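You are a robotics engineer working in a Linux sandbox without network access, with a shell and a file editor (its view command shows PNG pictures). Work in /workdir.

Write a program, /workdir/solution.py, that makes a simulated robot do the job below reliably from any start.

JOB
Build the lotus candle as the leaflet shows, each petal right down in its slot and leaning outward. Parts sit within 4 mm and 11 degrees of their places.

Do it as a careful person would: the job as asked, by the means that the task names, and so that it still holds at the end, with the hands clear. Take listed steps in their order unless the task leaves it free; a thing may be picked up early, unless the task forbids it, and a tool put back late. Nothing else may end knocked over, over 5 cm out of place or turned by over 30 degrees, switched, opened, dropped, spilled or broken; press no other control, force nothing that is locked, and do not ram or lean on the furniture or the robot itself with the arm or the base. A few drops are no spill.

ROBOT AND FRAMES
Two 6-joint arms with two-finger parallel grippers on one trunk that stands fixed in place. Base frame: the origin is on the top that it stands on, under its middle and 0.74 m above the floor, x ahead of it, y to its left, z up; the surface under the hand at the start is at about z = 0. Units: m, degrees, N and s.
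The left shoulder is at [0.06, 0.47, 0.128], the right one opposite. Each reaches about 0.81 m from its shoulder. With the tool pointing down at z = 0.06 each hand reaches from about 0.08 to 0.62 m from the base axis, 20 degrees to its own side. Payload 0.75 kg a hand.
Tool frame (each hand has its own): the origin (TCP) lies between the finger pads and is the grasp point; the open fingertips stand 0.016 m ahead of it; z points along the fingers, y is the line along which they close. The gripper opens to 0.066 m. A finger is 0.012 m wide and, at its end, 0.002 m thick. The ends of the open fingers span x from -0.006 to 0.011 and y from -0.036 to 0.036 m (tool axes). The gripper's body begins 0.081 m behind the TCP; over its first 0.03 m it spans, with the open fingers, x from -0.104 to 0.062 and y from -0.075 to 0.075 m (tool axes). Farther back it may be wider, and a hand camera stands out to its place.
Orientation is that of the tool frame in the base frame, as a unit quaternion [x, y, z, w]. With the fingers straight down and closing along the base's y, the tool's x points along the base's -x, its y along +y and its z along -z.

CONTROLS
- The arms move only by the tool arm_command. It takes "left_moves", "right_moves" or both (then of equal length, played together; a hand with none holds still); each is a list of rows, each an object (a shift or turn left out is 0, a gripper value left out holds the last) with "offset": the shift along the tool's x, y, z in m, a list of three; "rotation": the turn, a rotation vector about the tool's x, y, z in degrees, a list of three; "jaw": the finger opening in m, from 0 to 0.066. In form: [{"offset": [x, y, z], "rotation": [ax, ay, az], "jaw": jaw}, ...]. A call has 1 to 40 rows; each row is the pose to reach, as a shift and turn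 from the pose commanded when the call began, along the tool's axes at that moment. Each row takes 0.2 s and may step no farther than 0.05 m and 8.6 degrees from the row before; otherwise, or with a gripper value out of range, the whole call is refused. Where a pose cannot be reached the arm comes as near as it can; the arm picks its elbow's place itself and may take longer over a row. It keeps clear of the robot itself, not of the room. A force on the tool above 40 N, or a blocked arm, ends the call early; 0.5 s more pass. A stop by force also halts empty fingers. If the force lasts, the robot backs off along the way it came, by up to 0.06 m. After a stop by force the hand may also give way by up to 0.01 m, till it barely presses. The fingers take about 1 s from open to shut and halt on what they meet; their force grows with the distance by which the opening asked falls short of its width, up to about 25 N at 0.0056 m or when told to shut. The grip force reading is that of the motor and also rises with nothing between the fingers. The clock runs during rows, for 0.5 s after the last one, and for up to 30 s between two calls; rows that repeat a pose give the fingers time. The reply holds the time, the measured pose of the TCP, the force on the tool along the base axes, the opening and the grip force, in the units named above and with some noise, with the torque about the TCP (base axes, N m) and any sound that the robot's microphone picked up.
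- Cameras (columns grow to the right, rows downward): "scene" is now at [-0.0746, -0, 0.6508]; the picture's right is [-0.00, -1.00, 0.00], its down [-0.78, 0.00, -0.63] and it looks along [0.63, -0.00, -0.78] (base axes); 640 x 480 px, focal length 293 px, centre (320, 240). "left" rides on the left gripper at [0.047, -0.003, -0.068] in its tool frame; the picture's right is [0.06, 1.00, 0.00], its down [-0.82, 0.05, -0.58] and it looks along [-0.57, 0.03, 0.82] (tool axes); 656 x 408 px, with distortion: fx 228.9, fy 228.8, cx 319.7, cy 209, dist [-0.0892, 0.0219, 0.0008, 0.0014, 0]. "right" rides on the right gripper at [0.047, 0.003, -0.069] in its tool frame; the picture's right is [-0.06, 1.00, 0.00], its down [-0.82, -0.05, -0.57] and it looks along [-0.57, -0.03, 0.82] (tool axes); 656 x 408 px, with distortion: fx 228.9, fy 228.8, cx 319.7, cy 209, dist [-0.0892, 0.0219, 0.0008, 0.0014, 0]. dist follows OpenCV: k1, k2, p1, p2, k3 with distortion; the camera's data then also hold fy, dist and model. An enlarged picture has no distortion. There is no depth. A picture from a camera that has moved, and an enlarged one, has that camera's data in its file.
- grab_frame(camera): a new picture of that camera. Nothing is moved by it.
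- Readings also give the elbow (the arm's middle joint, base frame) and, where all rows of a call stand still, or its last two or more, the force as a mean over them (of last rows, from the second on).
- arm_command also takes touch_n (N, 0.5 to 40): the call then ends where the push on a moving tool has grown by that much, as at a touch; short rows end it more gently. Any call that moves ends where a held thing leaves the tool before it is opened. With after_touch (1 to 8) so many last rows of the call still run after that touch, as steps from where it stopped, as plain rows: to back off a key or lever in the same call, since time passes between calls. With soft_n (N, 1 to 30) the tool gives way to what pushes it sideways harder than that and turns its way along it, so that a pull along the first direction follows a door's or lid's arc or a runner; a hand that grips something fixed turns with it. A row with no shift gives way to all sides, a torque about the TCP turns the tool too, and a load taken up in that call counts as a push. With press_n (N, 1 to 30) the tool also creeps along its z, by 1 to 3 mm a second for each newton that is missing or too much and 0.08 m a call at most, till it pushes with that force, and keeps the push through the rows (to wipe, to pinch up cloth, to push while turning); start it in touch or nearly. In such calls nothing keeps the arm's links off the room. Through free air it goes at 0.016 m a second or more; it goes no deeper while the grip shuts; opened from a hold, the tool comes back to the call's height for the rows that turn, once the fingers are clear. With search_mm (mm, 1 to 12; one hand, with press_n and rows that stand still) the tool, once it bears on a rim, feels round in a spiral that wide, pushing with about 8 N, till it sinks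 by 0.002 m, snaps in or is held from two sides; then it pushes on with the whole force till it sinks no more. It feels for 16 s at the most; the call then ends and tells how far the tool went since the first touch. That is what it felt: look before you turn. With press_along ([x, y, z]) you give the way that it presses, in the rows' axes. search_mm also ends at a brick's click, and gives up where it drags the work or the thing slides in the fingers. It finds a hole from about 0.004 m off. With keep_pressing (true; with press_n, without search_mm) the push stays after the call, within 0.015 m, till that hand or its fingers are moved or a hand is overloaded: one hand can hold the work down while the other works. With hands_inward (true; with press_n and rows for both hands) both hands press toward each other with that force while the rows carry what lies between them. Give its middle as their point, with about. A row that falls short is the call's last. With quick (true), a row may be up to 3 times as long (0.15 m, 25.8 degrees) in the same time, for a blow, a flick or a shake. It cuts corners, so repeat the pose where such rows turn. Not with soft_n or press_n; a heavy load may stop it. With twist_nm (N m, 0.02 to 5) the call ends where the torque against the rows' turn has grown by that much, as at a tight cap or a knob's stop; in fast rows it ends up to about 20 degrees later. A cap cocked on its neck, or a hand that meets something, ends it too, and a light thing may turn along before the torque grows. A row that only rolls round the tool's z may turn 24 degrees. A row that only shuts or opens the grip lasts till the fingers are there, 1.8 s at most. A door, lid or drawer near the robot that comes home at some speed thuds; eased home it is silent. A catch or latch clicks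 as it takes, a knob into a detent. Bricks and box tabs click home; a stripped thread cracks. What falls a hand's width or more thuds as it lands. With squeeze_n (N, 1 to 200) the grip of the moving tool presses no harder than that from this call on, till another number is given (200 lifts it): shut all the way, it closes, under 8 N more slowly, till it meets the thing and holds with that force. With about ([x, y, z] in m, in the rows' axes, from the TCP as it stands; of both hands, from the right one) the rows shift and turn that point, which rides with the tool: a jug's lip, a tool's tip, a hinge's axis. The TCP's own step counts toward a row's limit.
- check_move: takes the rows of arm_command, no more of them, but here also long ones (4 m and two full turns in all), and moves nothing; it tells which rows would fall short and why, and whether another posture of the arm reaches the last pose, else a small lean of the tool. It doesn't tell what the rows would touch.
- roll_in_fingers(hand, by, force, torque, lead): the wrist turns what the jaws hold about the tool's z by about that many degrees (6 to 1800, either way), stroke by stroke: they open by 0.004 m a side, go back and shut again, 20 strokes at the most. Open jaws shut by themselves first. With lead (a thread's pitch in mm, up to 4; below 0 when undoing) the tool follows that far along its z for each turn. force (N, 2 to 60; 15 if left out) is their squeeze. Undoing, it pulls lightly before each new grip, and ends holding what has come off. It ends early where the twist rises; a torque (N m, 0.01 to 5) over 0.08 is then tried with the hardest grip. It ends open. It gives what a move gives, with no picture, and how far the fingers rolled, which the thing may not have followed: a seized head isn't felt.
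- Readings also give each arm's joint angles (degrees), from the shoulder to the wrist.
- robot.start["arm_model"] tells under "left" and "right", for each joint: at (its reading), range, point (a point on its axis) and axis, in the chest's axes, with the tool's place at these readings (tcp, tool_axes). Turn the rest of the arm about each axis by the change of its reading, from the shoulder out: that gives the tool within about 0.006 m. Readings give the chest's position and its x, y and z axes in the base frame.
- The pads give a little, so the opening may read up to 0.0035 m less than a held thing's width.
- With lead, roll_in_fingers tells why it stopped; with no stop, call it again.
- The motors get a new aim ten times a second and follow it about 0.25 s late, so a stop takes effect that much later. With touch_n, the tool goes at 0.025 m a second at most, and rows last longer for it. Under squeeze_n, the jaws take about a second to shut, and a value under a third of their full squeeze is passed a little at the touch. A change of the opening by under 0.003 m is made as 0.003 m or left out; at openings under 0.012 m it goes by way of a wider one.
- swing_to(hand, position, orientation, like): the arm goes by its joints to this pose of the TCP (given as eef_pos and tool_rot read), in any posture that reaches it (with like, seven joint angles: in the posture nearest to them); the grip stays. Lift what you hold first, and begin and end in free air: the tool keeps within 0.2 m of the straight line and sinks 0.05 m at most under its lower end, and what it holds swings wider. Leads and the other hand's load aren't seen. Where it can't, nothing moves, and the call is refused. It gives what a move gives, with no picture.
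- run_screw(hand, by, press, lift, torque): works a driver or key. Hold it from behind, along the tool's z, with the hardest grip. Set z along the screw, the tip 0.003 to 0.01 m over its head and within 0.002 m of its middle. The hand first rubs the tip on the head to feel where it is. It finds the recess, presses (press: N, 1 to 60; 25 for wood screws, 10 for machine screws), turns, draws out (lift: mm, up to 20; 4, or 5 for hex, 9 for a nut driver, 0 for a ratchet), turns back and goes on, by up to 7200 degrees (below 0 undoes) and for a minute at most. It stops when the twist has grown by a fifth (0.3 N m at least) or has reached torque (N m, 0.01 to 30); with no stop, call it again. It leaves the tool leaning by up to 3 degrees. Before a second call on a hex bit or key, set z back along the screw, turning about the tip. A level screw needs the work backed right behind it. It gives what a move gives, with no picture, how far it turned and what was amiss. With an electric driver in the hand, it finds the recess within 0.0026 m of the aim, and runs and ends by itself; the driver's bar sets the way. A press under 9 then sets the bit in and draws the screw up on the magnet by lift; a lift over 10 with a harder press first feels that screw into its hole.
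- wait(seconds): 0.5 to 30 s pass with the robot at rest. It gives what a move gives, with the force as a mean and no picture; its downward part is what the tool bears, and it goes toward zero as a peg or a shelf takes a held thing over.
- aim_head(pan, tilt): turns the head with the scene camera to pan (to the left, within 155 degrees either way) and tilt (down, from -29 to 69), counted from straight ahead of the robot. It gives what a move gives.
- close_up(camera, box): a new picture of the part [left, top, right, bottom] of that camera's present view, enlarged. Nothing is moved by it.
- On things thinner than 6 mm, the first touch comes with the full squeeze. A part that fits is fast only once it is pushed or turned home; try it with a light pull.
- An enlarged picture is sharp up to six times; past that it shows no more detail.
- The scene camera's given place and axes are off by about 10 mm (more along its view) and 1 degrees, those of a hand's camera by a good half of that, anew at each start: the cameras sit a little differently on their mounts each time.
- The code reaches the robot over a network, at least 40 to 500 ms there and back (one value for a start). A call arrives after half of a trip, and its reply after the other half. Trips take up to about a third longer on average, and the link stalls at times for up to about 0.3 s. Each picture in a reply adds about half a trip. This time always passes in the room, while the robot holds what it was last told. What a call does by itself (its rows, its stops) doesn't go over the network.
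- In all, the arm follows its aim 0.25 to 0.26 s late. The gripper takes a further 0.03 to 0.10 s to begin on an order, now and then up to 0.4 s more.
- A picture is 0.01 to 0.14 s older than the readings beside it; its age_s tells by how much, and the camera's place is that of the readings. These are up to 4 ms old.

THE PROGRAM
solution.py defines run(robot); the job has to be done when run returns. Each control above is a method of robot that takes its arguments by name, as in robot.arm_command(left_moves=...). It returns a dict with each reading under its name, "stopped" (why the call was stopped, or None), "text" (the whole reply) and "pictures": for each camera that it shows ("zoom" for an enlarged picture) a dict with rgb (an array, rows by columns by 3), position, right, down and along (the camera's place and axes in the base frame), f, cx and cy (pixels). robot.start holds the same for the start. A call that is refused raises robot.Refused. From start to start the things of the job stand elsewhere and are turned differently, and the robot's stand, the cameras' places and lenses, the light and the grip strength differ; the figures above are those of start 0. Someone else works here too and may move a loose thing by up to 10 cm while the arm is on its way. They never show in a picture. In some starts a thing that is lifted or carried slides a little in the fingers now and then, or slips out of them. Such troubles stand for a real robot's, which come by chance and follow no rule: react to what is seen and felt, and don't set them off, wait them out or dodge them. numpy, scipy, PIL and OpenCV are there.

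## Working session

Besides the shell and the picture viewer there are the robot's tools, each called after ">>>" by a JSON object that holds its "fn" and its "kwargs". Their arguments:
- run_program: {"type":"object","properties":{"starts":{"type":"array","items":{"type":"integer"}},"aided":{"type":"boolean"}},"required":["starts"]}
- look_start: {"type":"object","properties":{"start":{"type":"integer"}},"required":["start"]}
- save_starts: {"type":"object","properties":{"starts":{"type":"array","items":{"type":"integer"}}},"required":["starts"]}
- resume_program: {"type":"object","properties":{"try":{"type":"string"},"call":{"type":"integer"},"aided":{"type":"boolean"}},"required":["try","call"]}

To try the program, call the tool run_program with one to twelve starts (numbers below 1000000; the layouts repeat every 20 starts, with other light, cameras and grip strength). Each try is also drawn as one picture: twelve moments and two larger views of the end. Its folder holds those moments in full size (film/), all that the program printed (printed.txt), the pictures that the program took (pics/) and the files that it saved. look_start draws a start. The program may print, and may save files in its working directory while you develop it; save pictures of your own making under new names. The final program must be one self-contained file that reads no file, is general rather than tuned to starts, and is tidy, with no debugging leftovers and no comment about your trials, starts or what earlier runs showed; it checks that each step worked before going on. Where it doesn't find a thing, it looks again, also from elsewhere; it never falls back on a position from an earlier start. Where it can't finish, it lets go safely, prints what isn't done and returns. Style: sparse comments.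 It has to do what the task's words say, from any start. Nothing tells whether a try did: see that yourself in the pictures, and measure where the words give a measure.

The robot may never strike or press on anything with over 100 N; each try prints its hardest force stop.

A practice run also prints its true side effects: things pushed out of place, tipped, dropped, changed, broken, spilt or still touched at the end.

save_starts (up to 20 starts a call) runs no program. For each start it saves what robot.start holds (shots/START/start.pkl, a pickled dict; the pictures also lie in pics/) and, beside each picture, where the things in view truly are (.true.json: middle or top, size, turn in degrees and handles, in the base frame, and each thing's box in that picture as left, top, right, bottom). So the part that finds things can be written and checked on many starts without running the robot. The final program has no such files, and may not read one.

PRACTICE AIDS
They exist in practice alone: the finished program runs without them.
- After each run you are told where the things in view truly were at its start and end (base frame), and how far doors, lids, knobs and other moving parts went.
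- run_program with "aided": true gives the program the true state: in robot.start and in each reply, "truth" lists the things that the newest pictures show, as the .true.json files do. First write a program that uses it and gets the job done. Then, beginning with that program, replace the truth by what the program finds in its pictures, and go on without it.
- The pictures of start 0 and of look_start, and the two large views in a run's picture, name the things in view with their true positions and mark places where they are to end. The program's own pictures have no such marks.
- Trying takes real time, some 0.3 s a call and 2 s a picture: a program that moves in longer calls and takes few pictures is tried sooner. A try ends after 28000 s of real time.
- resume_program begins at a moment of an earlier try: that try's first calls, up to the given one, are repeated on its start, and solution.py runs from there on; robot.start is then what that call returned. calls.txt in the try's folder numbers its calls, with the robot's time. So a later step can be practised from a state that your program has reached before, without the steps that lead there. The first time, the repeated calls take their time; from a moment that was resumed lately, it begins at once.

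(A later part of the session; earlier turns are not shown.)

```bash
cd /workdir && cat src/arm.py src/calib.py src/route.py src/dev.py
```

```text
# ---------------------------------------------------------------- moving an arm

ROW_SHIFT, ROW_TURN = 0.046, 8.2 * DEG
JAW_OPEN = 0.066


class Trouble(Exception):
    """A step did not go as planned."""


class Stopped(Trouble):
    """A move ended early: on force, short of its goal or because something left the fingers."""


class Arm:
    """Moves in true joint angles: the readings plus their calibrated offsets."""

    def __init__(self, link, side):
        self.link, self.side = link, side
        self.kin = Kinematics(link.reading, side)
        self.offset = np.zeros(6)
        self.mount = inv(self.kin.forward(self.read)) @ given_pose(link.robot.start["pictures"][side])
        self.given_mount = self.mount.copy()
        self.cast = np.zeros(2)
        self.command = self.read
        self.learned = np.zeros((2, 6))
        self.jaw = JAW_OPEN

    @property
    def read(self):
        return self.kin.measured(self.link.reading, self.side)

    @property
    def q(self):
        return self.read + self.offset

    @property
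    def pose(self):
        return self.kin.forward(self.q)

    @property
    def opening(self):
        return self.link.reading[self.side + "_opening"]

    def solve(self, pose, margin=1.5 * DEG):
        q = self.kin.inverse(pose)
        if q is None:
            return None
        q[5] = self.offset[5] + wrap(q[5] - self.offset[5])
        return q if self.allows(q, margin) else None

    def allows(self, q, margin=1.5 * DEG):
        return q is not None and self.kin.margin(q - self.offset) > margin and q[4] > 12 * DEG and q[2] > 20 * DEG + margin

    def lead(self, q, way):
        """How far the command must be from q for the joints to hold there, or to move that way."""
        frames = self.kin.frames(q)
        axes = self.kin.axes(frames)
        masses = [(1, 0.55, frames[2]), (2, 1.1, frames[3]), (4, 1.0, frames[5] @ shift(x=0.09))]
        load = np.zeros(6)
        for last, mass, T in masses:
            for j in range(1, last + 1):
                arm = T[:3, 3] - frames[j][:3, 3]
                load[j] += mass * (arm[0] * axes[j, 1] - arm[1] * axes[j, 0])
        sag = -load * np.array([0, 1.13, 0.7, 2.5, 2.5, 0]) * DEG
        friction = np.array([0.15, 0.55, 0.42, 0.16, 0.18, 0.2]) * DEG + np.array([0, 0.42, 0, 0, 0, 0]) * np.abs(sag)
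        up, down = sag + friction + self.learned[0], sag - friction + self.learned[1]
        return (up + down) / 2 + way * (up - down) / 2

    def swing(self, q):
        """Goes to q by an absolute command, so that the commanded pose is known again."""
        command = q - self.offset + self.lead(q, np.zeros(6))
        T = self.kin.forward(command)
        self.link.call("swing_to", hand=self.side, position=T[:3, 3].tolist(),
                       orientation=Rotation.from_matrix(T[:3, :3]).as_quat().tolist(),
                       like=np.insert(command / DEG, 2, 0.0).tolist())
        self.command = command

    def rows(self, commands):
        origin = inv(self.kin.forward(self.command))
        steps = [to_vector(origin @ self.kin.forward(command)) for command in commands[:40]]
        return [{"offset": v[:3].tolist(), "rotation": (v[3:] / DEG).tolist()}
                for v in itertools.takewhile(lambda v: norm(v[3:]) < 172 * DEG, steps)]

    def would_fall_short(self, postures):
        rows = self.rows([q - self.offset for q in postures])
        return "fall short" in self.link.call("check_move", **{self.side + "_moves": rows})["text"]

    def lose_command(self, reason):
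        self.command = self.read + self.lead(self.q, np.zeros(6))
        raise Stopped(reason)

    def send(self, commands, jaw, **options):
        """Plays joint commands as rows, in as many calls as that takes."""
        while commands:
            rows = self.rows(commands)
            if jaw is not None:
                rows[0]["jaw"] = self.jaw = float(min(jaw, JAW_OPEN))
            reply = self.link.call("arm_command", **{self.side + "_moves": rows}, **options)
            self.command, commands = commands[len(rows) - 1], commands[len(rows):]
            if reply["stopped"] or "out of reach" in reply["text"]:
                self.lose_command(reply["stopped"] or f"the {self.side} arm fell short")

    def follow(self, *legs, jaw=None, learn=True):
        """Runs through legs, each of joint waypoints and a share of the top speed; leaves the joints unstrained."""
        start = self.q
        points = []
        for path, pace in legs:
            points += timed(self.kin, [points[-1] if points else start] + list(path), pace)
        commands, way = [], np.zeros(6)
        for before, q in zip([start] + points, points):
            step = q - before
            way = np.where(np.abs(step) > 0.003 * DEG, np.sign(step), way)
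            if len(legs) == len(legs[0][0]) == 1:
                way = np.clip((points[-1] - start) / (0.06 * DEG), -1, 1)
            commands.append(q - self.offset + self.lead(q, way))
        goal = points[-1]
        commands += [commands[-1], goal - self.offset + self.lead(goal, np.zeros(6))]
        self.send(within_row_limits(self.kin, self.command, commands), jaw)
        if gap(self.pose, self.kin.forward(goal))[0] > 25 * MM:
            self.lose_command(f"the {self.side} arm fell short")
        if learn and np.abs(goal - self.q).max() < 2 * DEG:
            miss = np.clip(goal - self.q, -0.6 * DEG, 0.6 * DEG)
            for j in np.flatnonzero(np.abs(way) > 0.9):
                self.learned[int(way[j] < 0), j] += 0.25 * miss[j]
            self.learned = np.clip(self.learned, -0.8 * DEG, 0.8 * DEG)

    def set_jaw(self, opening, **options):
        self.send([self.command] * 2, opening, **options)

    def glide(self, goal, pace, **options):
        self.follow((self.line(goal), pace), **options)

    def settle(self, goal, slack=0.6 * MM, weights=(1, 1, 1)):
        """Corrects what the joints' friction has left over."""
        for _ in range(3):
            if norm((self.pose - goal)[:3, 3] * weights) > slack:
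                self.glide(goal, 0.2)

    def line(self, goal, start=None):
        """Joint waypoints along the straight way to a tool pose."""
        q = self.q if start is None else start
        origin = self.kin.forward(q)
        far, turned = gap(origin, goal)
        count = int(max(far / 0.012, turned / (6 * DEG))) + 1
        path = []
        for i in range(1, count + 1):
            q = self.kin.inverse(blend(origin, goal, i / count), q)
            if not self.allows(q, 0.0):
                raise Trouble(f"the {self.side} arm cannot go straight there")
            path.append(q)
        return path


def row_share(A, B):
    far, turned = gap(A, B)
    return max(far / ROW_SHIFT, turned / ROW_TURN)


def timed(kin, path, pace):
    """One point a row along the joint path, easing in and out."""
    fine = [path[0]]
    for a, b in zip(path, path[1:]):
        count = int(np.abs(b - a).max() / (8 * DEG)) + 1
        fine += [a + (b - a) * i / count for i in range(1, count + 1)]
    poses = [kin.forward(q) for q in fine]
    costs = [max(row_share(A, B), np.abs(b - a).max() / (12 * DEG), 1e-6)
             for A, B, a, b in zip(poses, poses[1:], fine, fine[1:])]
    clock = np.r_[0, np.cumsum(costs)] / (0.9 * pace)
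    count = int(math.ceil(clock[-1] + (1.0 if clock[-1] > 1 else 0.0)))
    speeds = np.ones(count)
    if count > 2:
        speeds[0], speeds[-1] = 0.6, 0.4
    times = np.cumsum(speeds) / speeds.sum() * clock[-1]
    return list(np.array([np.interp(times, clock, column) for column in np.array(fine).T]).T)


def within_row_limits(kin, start, commands):
    out = []
    for before, command in zip([start] + commands, commands):
        count = int(row_share(kin.forward(before), kin.forward(command)) / 1.02) + 1
        count += count > 1
        out += [before + (command - before) * i / count for i in range(1, count + 1)]
    return out


class Link:
    """The robot and its newest readings."""

    def __init__(self, robot):
        self.robot = robot
        self.reading = robot.start

    def call(self, name, **arguments):
        reply = getattr(self.robot, name)(**arguments)
        if "time_s" in reply:
            self.reading = reply
        return reply


# ---------------------------------------------------------------- calibration

class Calibration:
    """Finds joint offsets, camera mounts and the base's place from sightings of the base."""

    def __init__(self, arms, base):
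        self.arms = arms
        self.expected = np.r_[np.zeros(24), base[:2, 3], heading(base)]
        self.spreads = np.r_[np.tile(np.r_[np.array([1.5, 1, 1, 3, 2, 2]) * DEG, [4 * MM] * 3, [0.5 * DEG] * 3], 2),
                             0.02, 0.02, 5 * DEG]
        self.state = self.expected.copy()
        self.sightings = []

    @property
    def base(self):
        return on_floor(*self.state[24:])

    def count(self, arm):
        return sum(sighting[0] is arm for sighting in self.sightings)

    def add(self, arm, view, fit):
        floor = np.diag(np.r_[[0.25 * MM] * 3, [0.06 * DEG] * 3] ** 2)
        spread = np.linalg.inv(fit.information + np.eye(6)) + floor
        own = np.r_[np.arange(12) + 12 * self.arms.index(arm), 24, 25, 26]
        self.sightings.append((arm, own, view.joints, inv(view.pose) @ fit.pose,
                               np.linalg.cholesky(np.linalg.inv(spread)).T))
        self.solve()

    @staticmethod
    def miss(sighting, x):
        arm, _, read, seen, weight = sighting
        camera = arm.kin.forward(read + x[:6]) @ arm.given_mount @ to_pose(x[6:12])
        return weight @ to_vector(inv(on_floor(*x[12:])) @ camera @ seen)

    def misfits(self):
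        return [norm(self.miss(sighting, self.state[sighting[1]])) for sighting in self.sightings]

    def solve(self):
        x = self.state
        for sweep in range(4):
            H, g = np.diag(self.spreads ** -2.0), (x - self.expected) / self.spreads ** 2
            for sighting in self.sightings:
                own = sighting[1]
                miss = self.miss(sighting, x[own])
                J = np.array([(self.miss(sighting, x[own] + d) - miss) / 1e-6 for d in np.eye(15) * 1e-6]).T
                w = 1 / (1 + (miss @ miss / 30 if sweep else 0))
                H[np.ix_(own, own)] += w * J.T @ J
                g[own] += w * J.T @ miss
            x = x - np.linalg.solve(H, g)
        self.state = x
        for arm, errors in zip(self.arms, x[:24].reshape(2, 12)):
            arm.offset, arm.mount = errors[:6], arm.given_mount @ to_pose(errors[6:])


# ---------------------------------------------------------------- ways through the air

PARK = np.array([0, -25, 85, 0, 100, 0]) * DEG
CRUISE = 0.112
SIGHT = unit(np.array([0, -0.33, 1]))


class Router:
    """Finds ways for a hand, given with its load as points in the tool's frame."""

    def __init__(self, arm, heights, points, margin):
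        self.arm, self.points, self.margin = arm, points, margin
        self.tight, self.roomy = heights, heights.grown(margin)

    def clearance(self, heights, a, b):
        far, turned = gap(self.arm.kin.forward(a), self.arm.kin.forward(b))
        count = int(max(far / (6 * MM), np.abs(b - a).max() / (3 * DEG))) + 1
        lowest = NEVER
        for q in np.linspace(b, a, count):
            points = np.vstack([apply(self.arm.kin.forward(q), self.points), arm_points(self.arm, q)])
            lowest = min(lowest, heights.clearance(points))
        return lowest

    def lifted(self, q, height, pull=0.0, swerve=0.0):
        """The posture with the hand's lowest point that high, drawn toward the shoulder or off that line."""
        kin = self.arm.kin
        T = kin.forward(q)
        inward = unit((kin.shoulder - kin.frames(q)[4][:3, 3]) * [1, 1, 0])
        offset = apply(rz(swerve), inward * pull) + [0, 0, max(height - apply(T, self.points)[:, 2].min(), 0.0)]
        for extra in (0, 0.01, 0.02, 0.035, 0.05, 0.08):
            high = kin.inverse(moved(T, offset + inward * extra), q)
            if self.arm.allows(high, 0.5 * DEG) and not folds_onto_itself(self.arm, high):
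                return high
        high = q.copy()
        while apply(kin.forward(high), self.points)[:, 2].min() < height and high[1] > -80 * DEG:
            high[1] -= 2 * DEG
        return high

    def exits(self, q):
        """High postures that the hand reaches from q without touching anything, the plainest first."""
        allowed = min(self.clearance(self.tight, q, q), 0.0) - 1.5 * MM
        sidesteps = [(0, 0)] + list(itertools.product((0.04, 0.1), np.array([0, 70, -70, 140, -140]) * DEG))
        for rise, (pull, swerve) in itertools.product((0, 0.03, 0.07, 0.14), sidesteps):
            high = self.lifted(q, CRUISE + rise, pull, swerve)
            if self.clearance(self.roomy, high, high) > 0 and self.clearance(self.tight, q, high) > allowed:
                if not pull or leeway(self.arm, high) > DOUBT:
                    yield high

    def way(self, goal):
        """The two high postures between which the hand crosses over to the goal."""
        for count in (1, 50):
            firsts, lasts = (list(itertools.islice(self.exits(q), count)) for q in (self.arm.q, goal))
            for i, j in sorted(itertools.product(range(len(firsts)), range(len(lasts))), key=sum)[:400]:
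                if self.clearance(self.roomy, firsts[i], lasts[j]) > 0:
                    return firsts[i], lasts[j]
        return None

    def viewpoints(self, point, distances, slant):
        """Postures in free air from which the camera sees the point, each with the direction of sight."""
        found = []
        for far, lean, yaw in itertools.product(distances, leans((18, 36)), range(0, 360, 20)):
            T = lean @ rz(yaw * DEG) @ DOWN
            camera = T @ self.arm.mount
            ray = camera[:3, :3] @ SIGHT
            T = moved(T, point - ray * far - camera[:3, 3])
            q = self.arm.solve(T, 6 * DEG) if -ray[2] > math.cos(slant) else None
            if q is None or folds_onto_itself(self.arm, q) or self.clearance(self.roomy, q, q) < 0:
                continue
            if apply(T, self.points)[:, 2].min() > 2 * self.margin and leeway(self.arm, q) > DOUBT:
                found.append((q, ray))
        return found


def most_different(postures, count):
    spread = np.array(postures) * [1, 1, 1, 1.5, 1.5, 0.7]
    chosen = [0]
    while len(chosen) < min(count, len(postures)):
        chosen.append(int(np.min([np.linalg.norm(spread - spread[i], axis=1) for i in chosen], 0).argmax()))
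    return [postures[i] for i in chosen]


# ---- development only
import pickle, time, traceback
LOG = []
def _sh(T):
    return '[%.1f %.1f %.1f|%.1f %.1f %.1f]' % (*(T[:3, 3] * 1e3), *(Rotation.from_matrix(T[:3, :3]).as_euler('ZYX') / DEG))
def _shv(T):
    v = to_vector(T); return '[%.1f %.1f %.1f|%.1f %.1f %.1f]' % (*(v[:3] * 1e3), *(v[3:] / DEG))
OUT = []
JOB = []
def say(*a):
    j = JOB[0]
    OUT.append('%6.1f #%d ' % (j.link.reading['time_s'], CALLS[0]) + ' '.join(str(x) for x in a))
CALLS = [0]
_print = print
def print(*a):
    say('>>', *a)
    if 'seated (' not in a[0]: _print(*a)
def wrap_method(cls, name, after=None, before=None):
    old = getattr(cls, name)
    def new(self, *a, **k):
        if before: before(self, *a, **k)
        t = time.process_time()
        r = old(self, *a, **k)
        if after: after(self, r, time.process_time() - t, *a, **k)
        return r
    setattr(cls, name, new)
def _call(self, r, t, name, **k):
    CALLS[0] += 1
    snd = [l for l in r.get('text', '').split('\n') if any(w in l.lower() for w in ('sound', 'heard', 'short', 'reach', 'thud'))]
    if r.get('stopped') or snd: say('CALL', name, r.get('stopped'), snd)
wrap_method(Link, 'call', _call)
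_vinit = View.__init__
def _view(self, picture, *a, **k):
    _vinit(self, picture, *a, **k)
    self.n = len(LOG)
    p = dict(picture); p['rgb'] = cv2.imencode('.jpg', picture['rgb'][..., ::-1], [1, 96])[1]
    LOG.append(dict(p=p, view=self.pose, cast=self.cast, call=CALLS[0], room=_room(JOB[0].room), fits=[]))
View.__init__ = _view
def _room(r):
    return dict(base=r.base, leaflet=r.leaflet, racks=list(r.racks), parts=[(p.shape.kind, p.pose, p.racked, p.slot, p.examined) for p in r.parts])
def _hand(self, v, t, arm, *a, **k):
    LOG[v.n].update(covered=cv2.imencode('.png', v.covered)[1], side=arm.side, tool=arm.pose, opening=arm.opening)
wrap_method(Eyes, 'hand', _hand)
def _fp(self, f, t, v, part, prior, *a, **k):
    LOG[v.n]['fits'].append((part.shape.kind, f.pose)); C = shift(*part.shape.middle)
    say('  v%d part %.2f n%d' % (v.n, f.score, f.count), _shv(inv(part.pose @ C) @ f.pose @ C))
wrap_method(Eyes, 'fit_part', _fp)
def _fs(self, f, t, v, *a, **k):
    LOG[v.n]['fits'].append(('base', f.pose)); say('  v%d base %.2f n%d' % (v.n, f.score, f.count), _shv(inv(self.room.base) @ f.pose))
wrap_method(Eyes, 'fit_slots', _fs); wrap_method(Eyes, 'fit_flower', _fs)
def _add(self, r, t, arm, v, f): say('  v%d cal %s %.2f' % (v.n, arm.side, f.score), np.round(arm.offset / DEG, 1), 'misfit %.1f' % np.median(self.misfits()))
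wrap_method(Calibration, 'add', _add)
wrap_method(Job, 'calibrate', lambda s, r, t: say('calibrated', r, _sh(s.room.base)))
wrap_method(Eyes, 'survey', lambda s, r, t: say('survey %.0fs v%d' % (t, len(LOG) - 1), len(s.room.racks), ' '.join('%s%s(%d,%d)' % (p.shape.kind[:2], 'R' if p.racked else 'L', *(p.middle[:2] * 1e3)) for p in s.room.parts if not p.slot), 'seated', len(s.room.seated)))
def _id(s, r, t, views, *a):
    if r: [LOG[v.n]['fits'].append((r.shape.kind, r.pose)) for v in views]
    say('identify %.0fs' % t, [v.n for v in views], r and (_sh(r.pose), r.racked))
wrap_method(Eyes, 'identify', _id)
wrap_method(Finder, 'part_at', lambda s, r, t, a, views, e: len(views) > 1 and say('   part_at %.2f' % r[1]))
wrap_method(Planner, 'next_hop', lambda s, h, t, *a: say('plan %.0fs' % t, h and '%s %s %s->%s p%d k%.1f c%.1f open%d' % (h.arm.side, 'R' if h.part.racked else 'L', _sh(h.source), h.slot or ('table', h.goal), h.grip.pitch / DEG, h.grip.cost, h.cost, (h.grip.opening - h.grip.width) * 1e3 + .5)))
def _sj(s, r, t, o, **k): say('  jaw %.1f -> %.1f' % (o * 1e3, s.opening * 1e3))
wrap_method(Arm, 'set_jaw', _sj)
def _gl(s, r, t, goal, *a, **k):
    e = (s.pose - goal)[:3, 3] * 1e3
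    if norm(e) > 1: say('  glide miss', np.round(e, 1))
wrap_method(Arm, 'glide', lambda s, r, t, goal, *a, **k: norm((s.pose - goal)[:3, 3]) > .002 and _gl(s, r, t, goal))
MOVES = []
def _f0(s, *legs, **k): MOVES.append(dict(side=s.side, start=s.q, goal=legs[-1][0][-1], pace=legs[-1][1], legs=[l[0] for l in legs], learned=s.learned.copy(), learn=k.get('learn', True), call=CALLS[0]))
wrap_method(Arm, 'follow', lambda s, r, t, *a, **k: MOVES[-1].update(end=s.q, offset=s.offset), _f0)
_sits = Room.sits
def sits(pose, seat, h):
    r = _sits(pose, seat, h)
    if norm((pose - seat)[:3, 3]) < .02: say('  sits', r, _shv(inv(seat) @ pose))
    return r
Room.sits = staticmethod(sits)
for n in ('seat', 'lay', 'set_down', 'recover', 'search', 'follow_base', 'examine', 'push', 'make_room'):
    wrap_method(Job, n, before=lambda s, *a, n=n, **k: say(n, a[0] if n == 'seat' else _sh(a[0]) if n == 'lay' else ''))
_jinit = Job.__init__
def _job(self, robot):
    _jinit(self, robot); JOB.append(self)
Job.__init__ = _job
_run = run
def run(robot):
    try:
        _run(robot)
    except Exception:
        _print(traceback.format_exc()[-1500:])
    finally:
        j = JOB[0]; _print('time %.0f calls %d seated %d' % (j.link.reading['time_s'], CALLS[0], len(j.room.seated)))
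        open('dev.txt', 'w').write('\n'.join(OUT) + '\n')
        pickle.dump(dict(log=LOG, moves=MOVES, room=_room(j.room), arms={a.side: (a.offset, a.mount, a.cast) for a in j.arms}), open('log.pkl', 'wb'))
```

```bash
cd /workdir && cat src/plan.py
```

```text
# ---------------------------------------------------------------- planning

DOWN = ry(math.pi)
STANDOFF, HOVER = 40 * MM, 30 * MM
WIDE, NARROW, FORK = 13 * MM, 6 * MM, 13 * MM
BEST_PITCH = -10
DETOUR = 4.0
DOUBT = 30 * MM
NEVER = math.inf


class Grip:
    """The tool's pose in a part's frame, with the two points that the pads touch."""

    def __init__(self, pose, contacts, cost, slack=WIDE):
        self.pose, self.contacts, self.cost = pose, contacts, cost
        self.width = norm(contacts[0] - contacts[1])
        self.opening = self.width + slack

    def at(self, pose, slack=WIDE):
        return Grip(pose, self.contacts, self.cost, slack)

    @property
    def pitch(self):
        return math.atan2(-self.pose[0, 2], -self.pose[2, 2])

    @property
    def sees_foot(self):
        """Whether the camera looks at the part's inner side, as it must for seating."""
        return self.pose[0, 0] < 0 and -56 * DEG < self.pitch < 16 * DEG and self.pose[2, 3] > 25 * MM

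    def spare(self):
        """How far the contacts lie inside the pads' edges."""
        x, _, z = apply(inv(self.pose), self.contacts).T
        return float(np.minimum(FINGERTIP - z, pad_half_width(z) - np.abs(x - PAD_MIDDLE)).min())


def pad_half_width(z):
    return 6 * MM + 0.27 * (FINGERTIP - z)


def skews_of(shape):
    """Turns of the closing line: about the tab, across it, in the blade's plane and out of it."""
    skews = [np.zeros(3)]
    if shape.kind in RINGS:
        lying = ry(shape.rest)
        for axis, angles in [([0, 0, 1], (10, 20)), ([1, 0, 0], (11, 22)), (lying[2, :3], (8, 16, 23)), (lying[0, :3], (16,))]:
            skews += [np.array(axis) * side * angle * DEG for angle in angles for side in (1, -1)]
    return skews


def grips_of(shape):
    grips = []
    for rank, (site, half, depth) in enumerate(shape.sites):
        contacts = site + np.outer([1, -1], [0, half, 0])
        for pitch, skew, flip in itertools.product(range(-180, 180, 10), skews_of(shape), (0, math.pi)):
            pose = to_pose(np.r_[site, skew]) @ ry(pitch * DEG) @ DOWN @ rz(flip) @ shift(-PAD_MIDDLE, 0, -depth)
            grip = Grip(pose, contacts, (norm(skew) / (14 * DEG)) ** 2 + rank)
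            x, y, z = apply(inv(grip.pose), shape.cloud).T
            between = (z < FINGERTIP) & (np.abs(x - PAD_MIDDLE) < pad_half_width(z))
            if np.abs(y[between]).max() < half + 1.2 * MM and z.min() > -60 * MM and grip.spare() > 2 * MM:
                grips.append(grip)
    return sorted(grips, key=lambda grip: grip.cost)


GRIPS = {kind: grips_of(shape) for kind, shape in SHAPES.items()}
SEATING_GRIPS = {kind: [grip for grip in grips if grip.sees_foot] for kind, grips in GRIPS.items()}


def leans(angles):
    """Upright, and tipped by each of these angles (degrees) to eight sides."""
    return [np.eye(4)] + [rz(i * 45 * DEG) @ rx(angle * DEG) @ rz(-i * 45 * DEG) for angle in angles for i in range(8)]


def arm_points(arm, q):
    """Points along the underside of the forearm."""
    frames = arm.kin.frames(q)
    line = np.linspace(frames[2][:3, 3], frames[4][:3, 3], 12)
    return (line[:, None] + circle(6) * 30 * MM - [0, 0, 30 * MM]).reshape(-1, 3)


def folds_onto_itself(arm, q):
    if q[4] < 90 * DEG:
        return False
    frames = arm.kin.frames(q)
    x, y, z = apply(inv(frames[4] @ ry(-q[4])) @ frames[-1], HAND_POINTS[HAND_POINTS[:, 2] > -0.145]).T
    return bool(np.any((x < 0) & (np.hypot(y, z) < 40 * MM)))


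def leeway(arm, q, opening=JAW_OPEN):
    """The hand's room toward the foot of its own arm; with less than DOUBT the robot may hold it back."""
    points = apply(arm.kin.forward(q - arm.offset), np.vstack([HAND_POINTS, finger_points(opening)]))
    return np.linalg.norm(points - arm.kin.shoulder + [0, 0, 0.1], axis=1).min() - 97 * MM


class Hop:
    """One arm takes a part from the pose source by that grip, for a slot or for the table."""

    def __init__(self, cost, arm, part, source, grip, slot=None):
        self.cost, self.arm, self.part, self.source, self.grip, self.slot = cost, arm, part, source, grip, slot
        self.goal = slot


class Planner:
    """Chooses grips and places in the room as it is now. A lenient one keeps smaller margins."""

    def __init__(self, room, arms, lenient=False):
        self.room, self.arms = room, arms
        self.margin = (1.2 if lenient else 4) * DEG
        self.body_gap = (0 if lenient else 4) * MM
        self.grow = (0 if lenient else 2) * MM
        self.floor = room.floor(self.grow)
        self.known = {}

    def remember(self, key, compute):
            self.known[key] = compute()

    def maps(self, without):
        """The heights without that part: as they are, and with room to spare."""
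        def compute():
            heights = self.room.heights(without, self.grow)
            return heights, heights.grown(4 * MM)

        return self.remember(("maps", without), compute)

    def strain(self, arm, tool, grip, rise, without):
        """The cost of having the hand there and of leaving along its axis or straight up."""
        q = arm.solve(tool, self.margin)
        if q is None or folds_onto_itself(arm, q):
            return NEVER
        exits = [tool @ shift(z=-STANDOFF), moved(tool, [0, 0, rise])]
        postures = [q] + [arm.kin.inverse(T, q) for T in exits]
        if not all(arm.allows(p, self.margin) for p in postures):
            return NEVER
        room = min(leeway(arm, p, grip.opening) for p in postures[:2])
        if room < 4 * MM or any(far < 7 * MM and turned < 14 * DEG for far, turned in (gap(tool, T) for T in self.room.vain)):
            return NEVER
        poses = [tool, tool @ shift(z=-STANDOFF / 2), exits[0]]
        tips = np.vstack([finger_points(grip.opening), finger_points(grip.width)])
        fingers = np.vstack([apply(T, tips) for T in poses])
        body = np.vstack([apply(T, HAND_POINTS) for T in poses] + [arm_points(arm, q)]) - [0, 0, self.body_gap + MM]
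        tight, roomy = self.maps(without)
        if tight.clearance(fingers) < 0 or tight.clearance(body) < 0:
            return NEVER
        crowded = 0.7 * (roomy.clearance(fingers) < 0) + 0.7 * (roomy.clearance(body - [0, 0, 4 * MM]) < 0)
        stretched = max(0.0, 1 - (min(p[2] for p in postures) - 25 * DEG) / (25 * DEG))
        cramped = 4 * max(0.0, 1 - room / DOUBT) + 0.5 * max(0.0, 1 - arm.kin.margin(q - arm.offset) / (15 * DEG))
        return crowded + stretched + cramped

    def over_floor(self, tool, grip):
        """How far the tool must rise for its fingertips to clear what the part lies on."""
        tips = np.vstack([both_sides(FINGER[0], opening) for opening in (grip.width, grip.opening)]).reshape(-1, 3)
        return max(0.0, 0.7 * MM - self.floor.clearance(apply(tool, tips)))

    def pick(self, arm, part, grip, without):
        def compute():
            best = None
            for slack, turned in itertools.product((WIDE, NARROW), part.shape.turns):
                source = part.pose @ turned
                tool = source @ grip.pose
                if tool[2, 2] > -0.45 or (best and slack == NARROW):
                    continue
                tool = moved(tool, [0, 0, self.over_floor(tool, grip.at(tool, slack))])
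                fitted = grip.at(inv(source) @ tool, slack)
                spare = fitted.spare()
                if spare > 1.5 * MM:
                    cost = grip.cost * (1 if part.racked else 1.5) + max(0.0, 1 - spare / (4 * MM))
                    cost += self.strain(arm, tool, fitted, 25 * MM, without) + 1.5 * (slack == NARROW)
                    if cost < (best.cost if best else NEVER):
                        best = Hop(cost, arm, part, source, fitted)
            return best

        return self.remember(("pick", arm, part, grip), compute)

    def seating(self, arm, grip, slot, without=None):
        """The cost of seating a part held like that, and the best of its seats."""
        def compute():
            shape, seat = SHAPES[slot[0]], self.room.seat(slot)
            options = [(self.strain(arm, seat @ turned @ grip.pose, grip, HOVER + shape.depth, without), turned)
                       for turned in shape.turns]
            cost, turned = min(options, key=lambda option: option[0])
            return cost + ((grip.pitch / DEG - BEST_PITCH) / 32) ** 2, turned

        return self.remember(("seat", arm, grip, slot), compute) if grip.sees_foot else (NEVER, None)

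    def direct(self, part, slot, without):
        """The best hop that takes the part straight to the slot, or None."""
        best = None
        for grip, arm in itertools.product(SEATING_GRIPS[slot[0]], self.arms):
            limit = best.cost if best else NEVER
            if grip.cost < limit and grip.cost + self.seating(arm, grip, slot)[0] < limit:
                hop = self.pick(arm, part, grip, without)
                cost = hop.cost + self.seating(arm, grip, slot)[0] if hop else NEVER
                if cost < limit:
                    best = Hop(cost, arm, part, hop.source, hop.grip, slot)
        return best

    def openness(self, without):
        """How far each spot of the table is from whatever stands on it."""
        bare = (self.maps(without)[0].grid == 0).astype(np.uint8)
        return Heights(cv2.distanceTransform(bare, cv2.DIST_L2, 3) * MM)

    def from_shoulders(self, points):
        return np.min([np.linalg.norm((points - shoulder)[..., :2], axis=-1) for shoulder in self.room.shoulders], 0)

    def free_spots(self, without):
        grid = np.array(list(itertools.product(np.arange(0.08, 0.5, 0.01), np.arange(-0.5, 0.5, 0.01), [0])))
        free = self.openness(without).at(grid) * (self.from_shoulders(grid) > 0.24)
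        order = np.argsort(0.25 * np.abs(grid[:, 1]) - np.minimum(free, 0.09))
        spots = []
        for point in grid[order][free[order] > 48 * MM]:
            if len(spots) < 12 and all(norm(point - other) > 55 * MM for other in spots):
                spots.append(point)
        return spots

    def lyings(self, shape, without):
        """Free places on the table, each with such a part as it would lie there."""
        def compute():
            places = [shift(*spot) @ rz(yaw * DEG) for spot in self.free_spots(without) for yaw in range(0, 360, 30)]
            return [(place, Part(shape, place @ shape.resting(ry(shape.rest)))) for place in places]

        return self.remember(("lyings", shape, without), compute)

    def onward(self, lying, slots, without):
        hops = [self.direct(lying, slot, without) for slot in slots]
        return min([hop.cost for hop in hops if hop], default=3 * DETOUR + 5 * abs(lying.pose[1, 3]))

    def rests(self, part, slots):
        """Free places, each with the cost of going on from there to one of the slots; best first."""
        def compute():
            found = [(self.onward(lying, slots, part), place) for place, lying in self.lyings(part.shape, part)]
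            return sorted(found, key=lambda option: option[0])

        return self.remember(("rests", part, tuple(slots)), compute)

    def releases(self, shape, grip):
        """Poses over the origin in which a part held like that is let go, with their costs."""
        low, high = shape.upright
        for lean in (0, -15, 15, -30, 30, 50, 65, 80):
            pitch = shape.rest + lean * DEG
            if lean == 0 or low + 15 * DEG < pitch < high - 10 * DEG:
                pose = shape.resting(ry(pitch))
                tool = pose @ grip.pose
                tips = np.vstack([finger_points(opening) for opening in (grip.width, grip.opening)])
                drop = max(0.5 * MM, MM - apply(tool, tips)[:, 2].min(), 7 * MM - apply(tool, HAND_POINTS)[:, 2].min())
                if drop < 9 * MM and tool[2, 2] < -0.4:
                    yield abs(lean) / 25 + drop / (5 * MM), moved(pose, [0, 0, drop])

    def laying(self, arm, part, grip, slots, limit=NEVER):
        """The cost of laying the part down and going on from there, and the pose to let it go in."""
        best = limit, None
        for cost, pose in sorted(self.releases(part.shape, grip), key=lambda option: option[0])[:2]:
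            for onward, place in self.rests(part, slots):
                if cost + onward >= best[0]:
                    break
                total = cost + onward + self.strain(arm, place @ pose @ grip.pose, grip, STANDOFF, part)
                if total < best[0]:
                    best = total, place @ pose
        return best if best[1] is not None else (NEVER, None)

    def detour(self, part, slots):
        """The best hop that lays the part where it can be taken anew, or None."""
        options = []
        for grip, arm in itertools.product(GRIPS[part.shape.kind], self.arms):
            hop = self.pick(arm, part, grip, part)
            if hop:
                options += [(hop.cost + min(cost for cost, _ in ways), hop)
                            for ways in [list(self.releases(part.shape, hop.grip))] if ways]
        best = None
        for least, hop in sorted(options, key=lambda option: option[0])[:24]:
            limit = best.cost if best else NEVER
            cost = hop.cost + self.laying(hop.arm, part, hop.grip, slots, limit - hop.cost)[0]
            if cost < limit:
                best = Hop(cost, hop.arm, part, hop.source, hop.grip)
        return best

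    def slides(self, part):
        """The best level shift in each direction that the part is free to slide in; most open end first."""
        heights, openness = self.maps(part)[0], self.openness(part)
        points = apply(part.pose, part.shape.cloud)
        snagged = np.sum(points[:, 2] + 2 * MM < heights.at(points))
        found = []
        for way in circle(24):
            ends = []
            for far in np.arange(0.005, 0.16, 0.005):
                end = part.middle + way * far
                if np.sum(points[:, 2] + 2 * MM < heights.at(points + way * far)) > snagged + 3 or not on_table(end, 0.06):
                    break
                reach = self.from_shoulders(end)
                gain = min(openness.at(end), 0.05) + min(reach, 0.22) - max(reach - 0.45, 0) - 0.1 * far
                if far > 0.02:
                    ends.append((gain, way * far))
            found += sorted(ends, key=lambda option: -option[0])[:1]
        return [offset for _, offset in sorted(found, key=lambda option: -option[0])]

    def push(self, part):
        """An arm, the tool pose with its fingertips behind the part, and the shift that pushes the part clear."""
        points = apply(part.pose, part.shape.cloud) - part.middle * [1, 1, 0]
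        fork = Grip(np.eye(4), np.zeros((2, 3)), 0.0, FORK)
        tips = both_sides(FINGER[0], FORK).reshape(-1, 3)
        arms = [arm for arm in self.arms if norm(part.middle - arm.kin.shoulder) < 0.68]
        for offset in self.slides(part):
            way = unit(offset)
            lane = points[np.abs(np.cross(points, way)[:, 2]) < FORK]
            options = []
            for arm, lean, yaw in itertools.product(arms, leans((20, 40)), range(0, 360, 30)):
                tool = lean @ rz(yaw * DEG) @ DOWN @ shift(-PAD_MIDDLE, 0, -FINGERTIP)
                back = (lane @ way).min() - (apply(tool, tips) @ way).max() - 7 * MM
                tool = moved(tool, part.middle * [1, 1, 0] + way * back)
                tool = moved(tool, [0, 0, 2 * MM - self.floor.clearance(apply(tool, tips))])
                if apply(tool, tips)[:, 2].min() < lane[:, 2].max() - 1.5 * MM:
                    cost = self.strain(arm, tool, fork, STANDOFF, None) + tilt(lean) + abs(tool[:3, 1] @ way)
                    if cost < NEVER:
                        options.append((cost, arm, tool))
            best = None
            for cost, arm, tool in sorted(options, key=lambda option: option[0])[:16]:
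                steps = np.arange(0.01, norm(offset) + 0.012, 0.01)
                free = list(itertools.takewhile(
                    lambda far: self.strain(arm, moved(tool, way * far), fork, STANDOFF, part) < NEVER, steps))
                if len(free) > 2 and (best is None or free[-1] > norm(best[2]) + 0.025):
                    best = arm, tool, way * free[-1]
            if best:
                return best
        return None

    def next_hop(self, slots, later):
        """Shares the parts out among these slots and the later ones, and returns the easiest hop for these."""
        parts = [part for part in self.room.parts if part.shape.kind == slots[0][0] and not part.slot]
        if not parts:
            return None
        hops = [[self.direct(part, slot, part) for slot in slots + later] for part in parts]
        costs = np.array([[hop.cost if hop else NEVER for hop in row] for row in hops])
        for j in np.flatnonzero(costs.max(0) > DETOUR):
            samples = self.lyings(parts[0].shape, None)[:48]
            relayed = min([self.onward(lying, [(slots + later)[j]], None) for _, lying in samples], default=3 * DETOUR)
            costs[:, j] = np.minimum(costs[:, j], DETOUR + relayed)
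        costs += [[part.failures] for part in parts]
        costs[:, len(slots):] = 0.8 * costs[:, len(slots):] + 10
        for _, i, j in sorted((costs[i, j], i, j) for i, j in zip(*linear_sum_assignment(costs)) if j < len(slots)):
            hop = hops[i][j]
            if hop is None or hop.cost > DETOUR:
                other = self.detour(parts[i], [slots[j]])
                hop = other if other and (hop is None or other.cost + DETOUR / 2 < hop.cost) else hop
            if hop:
                hop.goal = slots[j]
                return hop
        direct = [hop for row in hops for hop in row[:len(slots)] if hop]
        others = direct or filter(None, (self.detour(part, slots) for part in parts))
        return min(others, key=lambda hop: hop.cost, default=None)
```

```bash
cd /workdir && cat src/eyes.py
```

```text
# ---------------------------------------------------------------- taking and reading pictures

FINGER_MASK = stack([(16, -4, 8, 0, 2), (-38, -25, 21, 3.5, 24), (-50, -29, 29, 3.5, 27)])
BALL = unit(np.array([p for p in itertools.product((-1, 0, 1), repeat=3) if any(p)], float))
NAMES = {"blue": "blue petal", "pink": "pink petal", "white": "white petal", "wax": "candle"}
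NEEDED = {"blue": 8, "pink": 6, "white": 4, "wax": 1}


@contextmanager
def covering(view, masks):
    """Hides those parts of the view for a while."""
    before = view.covered
    view.covered = before.copy()
    for mask in masks:
        view.covered |= cv2.dilate(mask, disc(3))
    try:
        yield
    finally:
        view.covered = before


def distance_to(view, part):
    return norm(part.middle - view.pose[:3, 3])


class Flower:
    """The base and what is seated in it, as one rigid model."""

    def __init__(self, model, room):
        self.model = model
        self.members = [(part.shape, inv(room.base) @ part.pose) for part in room.seated.values()]

    def outline(self, view, pose):
        blue = [shape.rim(view, pose @ T)[1:] for shape, T in self.members if shape.kind == "blue"]
        if len(blue) < 4:
            return self.model.outline(view, pose)
        return *(np.vstack(column) for column in zip(*blue)), view.share("blue")

    def match(self, view, pose, reach, fine):
        found = []
        eye = apply(inv(pose), view.pose[:3, 3])
        with covering(view, []):
            for shape, T in sorted(self.members, key=lambda member: norm(apply(member[1], member[0].middle) - eye)):
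                with shape.above(shape.depth + MM):
                    found.append(shape.match(view, pose @ T, reach, fine))
                found[-1].points = apply(T, found[-1].points)
                view.covered |= shape.mask(view, pose @ T)
            edges = self.model.match(view, pose, reach, fine)
        for name in ("points", "normals", "weights", "targets"):
            setattr(edges, name, np.concatenate([getattr(one, name) for one in found + [edges]]))
        return edges


class Eyes:
    def __init__(self, link, room):
        self.link, self.room = link, room
        self.model = BaseModel()
        self.head = link.robot.start["pictures"]["scene"]
        self.correction = np.eye(4)
        self.cast = self.overview = None
        self.phantoms = []

    def zoom(self, camera, box):
        return self.link.call("close_up", camera=camera, box=[int(edge) for edge in box])["pictures"]["zoom"]

    def zoom_on(self, camera, picture, middle, radius):
        size = np.array(picture["rgb"].shape[1::-1])
        half = size * min(max(radius / size[1], 0.085), 0.5)
        corner = np.clip(middle - half, 0, size - 2 * half)
        return self.zoom(camera, np.r_[corner, corner + 2 * half])

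    def scene(self):
        """The head camera's whole view, at twice its size."""
        h, w = np.array(self.head["rgb"].shape[:2]) // 2
        tiles = [[self.zoom("scene", [x, y, x + w, y + h]) for x in (0, w)] for y in (0, h)]
        picture = dict(tiles[0][0], rgb=np.vstack([np.hstack([tile["rgb"] for tile in row]) for row in tiles]))
        cast = rough_cast(picture["rgb"]) if self.cast is None else self.cast
        self.overview = View(picture, given_pose(picture) @ self.correction, cast)
        return self.overview

    def scene_at(self, point, radius, arm=None):
        """The head camera's view of what lies within radius of the point, with that arm covered."""
        scene = self.overview
        ratio = self.head["f"] / scene.f
        picture = self.zoom_on("scene", self.head, scene.project(point) * ratio, radius * scene.scale(point) * ratio)
        view = View(picture, scene.pose, scene.cast)
        if arm:
            joints = [T[:3, 3] + BALL * 45 * MM for T in arm.kin.frames(arm.q)[1:5]]
            hand = apply(arm.pose, np.vstack([HAND_POINTS, finger_points(arm.opening)]))
            for points in (hand, np.vstack(joints[:2]), np.vstack(joints[1:])):
                view.cover(view.project(points))
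        return view

    def hand(self, arm, point, radius, holding=False):
        """A hand camera's view of what lies within radius of the point, with the fingers covered."""
        whole = self.link.robot.start["pictures"][arm.side]
        local = apply(inv(arm.pose @ arm.mount), point)
        depth = max(local[2], 0.02)
        ideal = local[:2] / depth
        bent = ideal / (1 - whole["dist"][0] * (ideal @ ideal))
        picture = self.zoom_on(arm.side, whole, bent * whole["f"] + [whole["cx"], whole["cy"]], radius / depth * whole["f"])
        view = View(picture, arm.pose @ arm.mount, arm.cast, arm.read)
        for finger in both_sides(FINGER_MASK.reshape(-1, 3), arm.opening):
            view.cover(view.project(finger[finger[:, 0] > 0] if holding else finger, arm.pose))
        view.covered = cv2.dilate(view.covered, disc(2))
        return view

    def masks(self, view, parts):
        ahead = inv(view.pose)
        return [part.shape.mask(view, part.pose) for part in parts if apply(ahead, part.middle)[2] > 0.04]

    def in_front(self, view, part):
        """Masks of the other parts that hide this one or would be taken for it."""
        return self.masks(view, [other for other in self.room.parts if other is not part and (
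            other.shape is part.shape or distance_to(view, other) < distance_to(view, part))])

    def fit_part(self, view, part, prior, reaches, sunk=False):
        shape = part.shape
        with covering(view, self.in_front(view, part)), shape.above(shape.depth + MM if sunk else -1):
            fit = align(shape, [view], prior.pose, prior, reaches)
            fit.score *= min(1.0, filling(shape, view, fit.pose) / 0.7)
        return fit

    def fit_slots(self, view):
        """The base as a hand camera sees it, by its free slots and its rim."""
        self.model.filled = set(self.room.seated)
        prior = Prior(self.room.base, [3, 3, 2], 0.5)
        with covering(view, self.masks(view, self.room.parts)):
            return align(self.model, [view], prior.pose, prior, [3, 2, 2, 1, 1, 0.6, 0.6, 0.4, 0.4])

    def fit_flower(self, view, guess, turns, reach):
        self.model.filled = set(self.room.seated)
        flower = Flower(self.model, self.room)
        tries = sorted((slide(flower, view, guess @ rz(angle * DEG), reach) for angle in turns), key=lambda t: -t[1])
        return max((align(flower, [view], pose, Prior(pose, [10, 10, 1], [0.3, 0.3, 5]), [5, 4, 3, 2, 1.5, 1, 0.6])
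                    for pose, _ in tries[:3]), key=lambda fit: fit.score)

    def base_in_place(self, arm):
        """Whether that hand's camera, or else the head's, shows the base about where it was."""
        middle = self.room.base[:3, 3] + [0, 0, 0.035]
        for look in (lambda: self.hand(arm, middle, 0.1), lambda: self.scene_at(middle, 0.13, arm)):
            fit = self.fit_flower(look(), self.room.base, [0], 5)
            if fit.score > 0.45 and fit.count > 40:
                far, turned = gap(self.room.base, levelled(fit.pose))
                if far > 2.5 * MM or turned > 1.5 * DEG:
                    self.room.move_base(levelled(fit.pose))
                return True
        return False

    def identify(self, views, shape, point):
        """The part of that shape near the point, as these hand views show it, or None."""
        room = self.room
        for i, rack in enumerate(room.racks):
            if np.abs(apply(inv(rack), point)[:2]).max() < 0.16:
                with ExitStack() as hiding:
                    for view in views:
                        hiding.enter_context(covering(view, self.masks(view, room.parts)))
                    room.racks[i] = align(RACK, views, rack, level_prior(rack, 2, 0.5), [4, 3, 2, 1.5]).pose
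        best, top = None, 0.45
        for view in views:
            finder = Finder(view, shape, room, room.parts)
            for anchor in sorted(finder.anchors(), key=lambda anchor: norm(anchor - view.project(point)))[:2]:
                part, score = finder.part_at(anchor, views, 0.85) if top < 0.7 else (None, 0.0)
                if score > top:
                    best, top = part, score
        if best and not best.racked and not room.slot_of(best):
            best.pose = room.settled(best, finder.fit(best.pose, False, True, views).pose)
        if best:
            best.examined = True
        return best

    def sight_base(self):
        """The scene, and the bare base as it shows there; the head turns if it must."""
        for pan in (None, 25, -25):
            if pan is not None:
                self.link.call("aim_head", pan=pan, tilt=50)
            scene = self.scene()
            spot = spot_base(scene)
            if spot is not None:
                close = self.scene_at(spot + [0, 0, 0.03], 0.125)
                fit = fit_base(self.model, close, shift(*spot), range(-90, 90, 6), 20)
                if fit.score > 0.45:
                    scene.cast = self.cast = self.model.colour_cast(close, fit.pose)
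                    scene.shares.clear()
                    return scene, fit.pose
        raise Trouble("the base is not in sight")

    def anchor(self, scene, seen, base):
        """Corrects the head camera's pose so that the base, as seen, comes to lie at its true place."""
        corrected = base @ inv(seen) @ scene.pose
        self.correction = self.correction @ inv(scene.pose) @ corrected
        scene.pose, self.room.base = corrected, base

    def track_base(self, scene):
        """Follows the base if it has been moved."""
        base = self.room.base
        fit = self.fit_flower(self.scene_at(base[:3, 3] + [0, 0, 0.04], 0.13), base, [0], 4)
        if fit.score < 0.5:
            guesses = [self.fit_flower(scene, base, range(-20, 21, 10), 120).pose[:3, 3], spot_base(scene)]
            for spot in (spot for spot in guesses if spot is not None and fit.score < 0.5):
                close = self.scene_at(spot + [0, 0, 0.04], 0.15)
                again = self.fit_flower(close, on_floor(*spot[:2], heading(base)), range(-42, 43, 6), 30)
                fit = max(fit, again, key=lambda one: one.score)
        if fit.score < 0.35:
            raise Trouble("the base is not in sight")
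        if norm(fit.pose[:2, 3] - base[:2, 3]) > 1.5 * MM or abs(wrap(heading(fit.pose) - heading(base))) > DEG:
            self.room.move_base(levelled(fit.pose))

    def still_seated(self, view):
        """Frees the slots whose parts do not show in them."""
        for part in list(self.room.seated.values()):
            nearer = [other for other in self.room.parts if distance_to(view, other) < distance_to(view, part)]
            with covering(view, self.masks(view, nearer)):
                inside = outline_points(part.shape, view, part.pose)
                if view.shows(inside).mean() > 0.25 and filling(part.shape, view, part.pose) < 0.35:
                    self.room.parts.remove(part)

    def missed(self, part):
        """How often such a part has been looked for in vain at its place."""
        return sum(other.shape is part.shape and norm(other.middle - part.middle) < 0.02 for other in self.phantoms)

    def adopt(self, part):
        """Adds a part that has been found; one that stands right in a free slot counts as seated."""
        part.slot = self.room.slot_of(part)
        self.room.parts.append(part)

    def survey(self):
        """Finds everything anew; the arms must be out of the way."""
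        room, scene = self.room, self.scene()
        self.track_base(scene)
        room.racks = find_racks(scene) or room.racks
        if room.seated:
            self.still_seated(self.scene_at(room.base[:3, 3] + [0, 0, 0.05], 0.13))
        earlier, room.parts = room.parts, list(room.seated.values())
        for kind, shape in SHAPES.items():
            wanted = NEEDED[kind] - sum(slot[0] == kind for slot in room.seated)
            found = Finder(scene, shape, room, room.seated.values()).parts() if wanted else []
            real = [(part, score) for part, score in found if self.missed(part) < (4 if score > 0.6 else 1)]
            for part, _ in sorted(real, key=lambda pair: -pair[1])[:wanted]:
                near = [old for old in earlier if old.shape is shape and norm(old.middle - part.middle) < 0.02]
                part.failures = max([old.failures for old in near], default=0)
                same = [old for old in near if old.examined and not old.slot and gap(old.pose, part.pose)[1] < 15 * DEG
                        and norm((old.middle - part.middle)[:2]) < 6 * MM]
                room.parts.append(same[0] if same else part)
        room.clutter = 0.0
```

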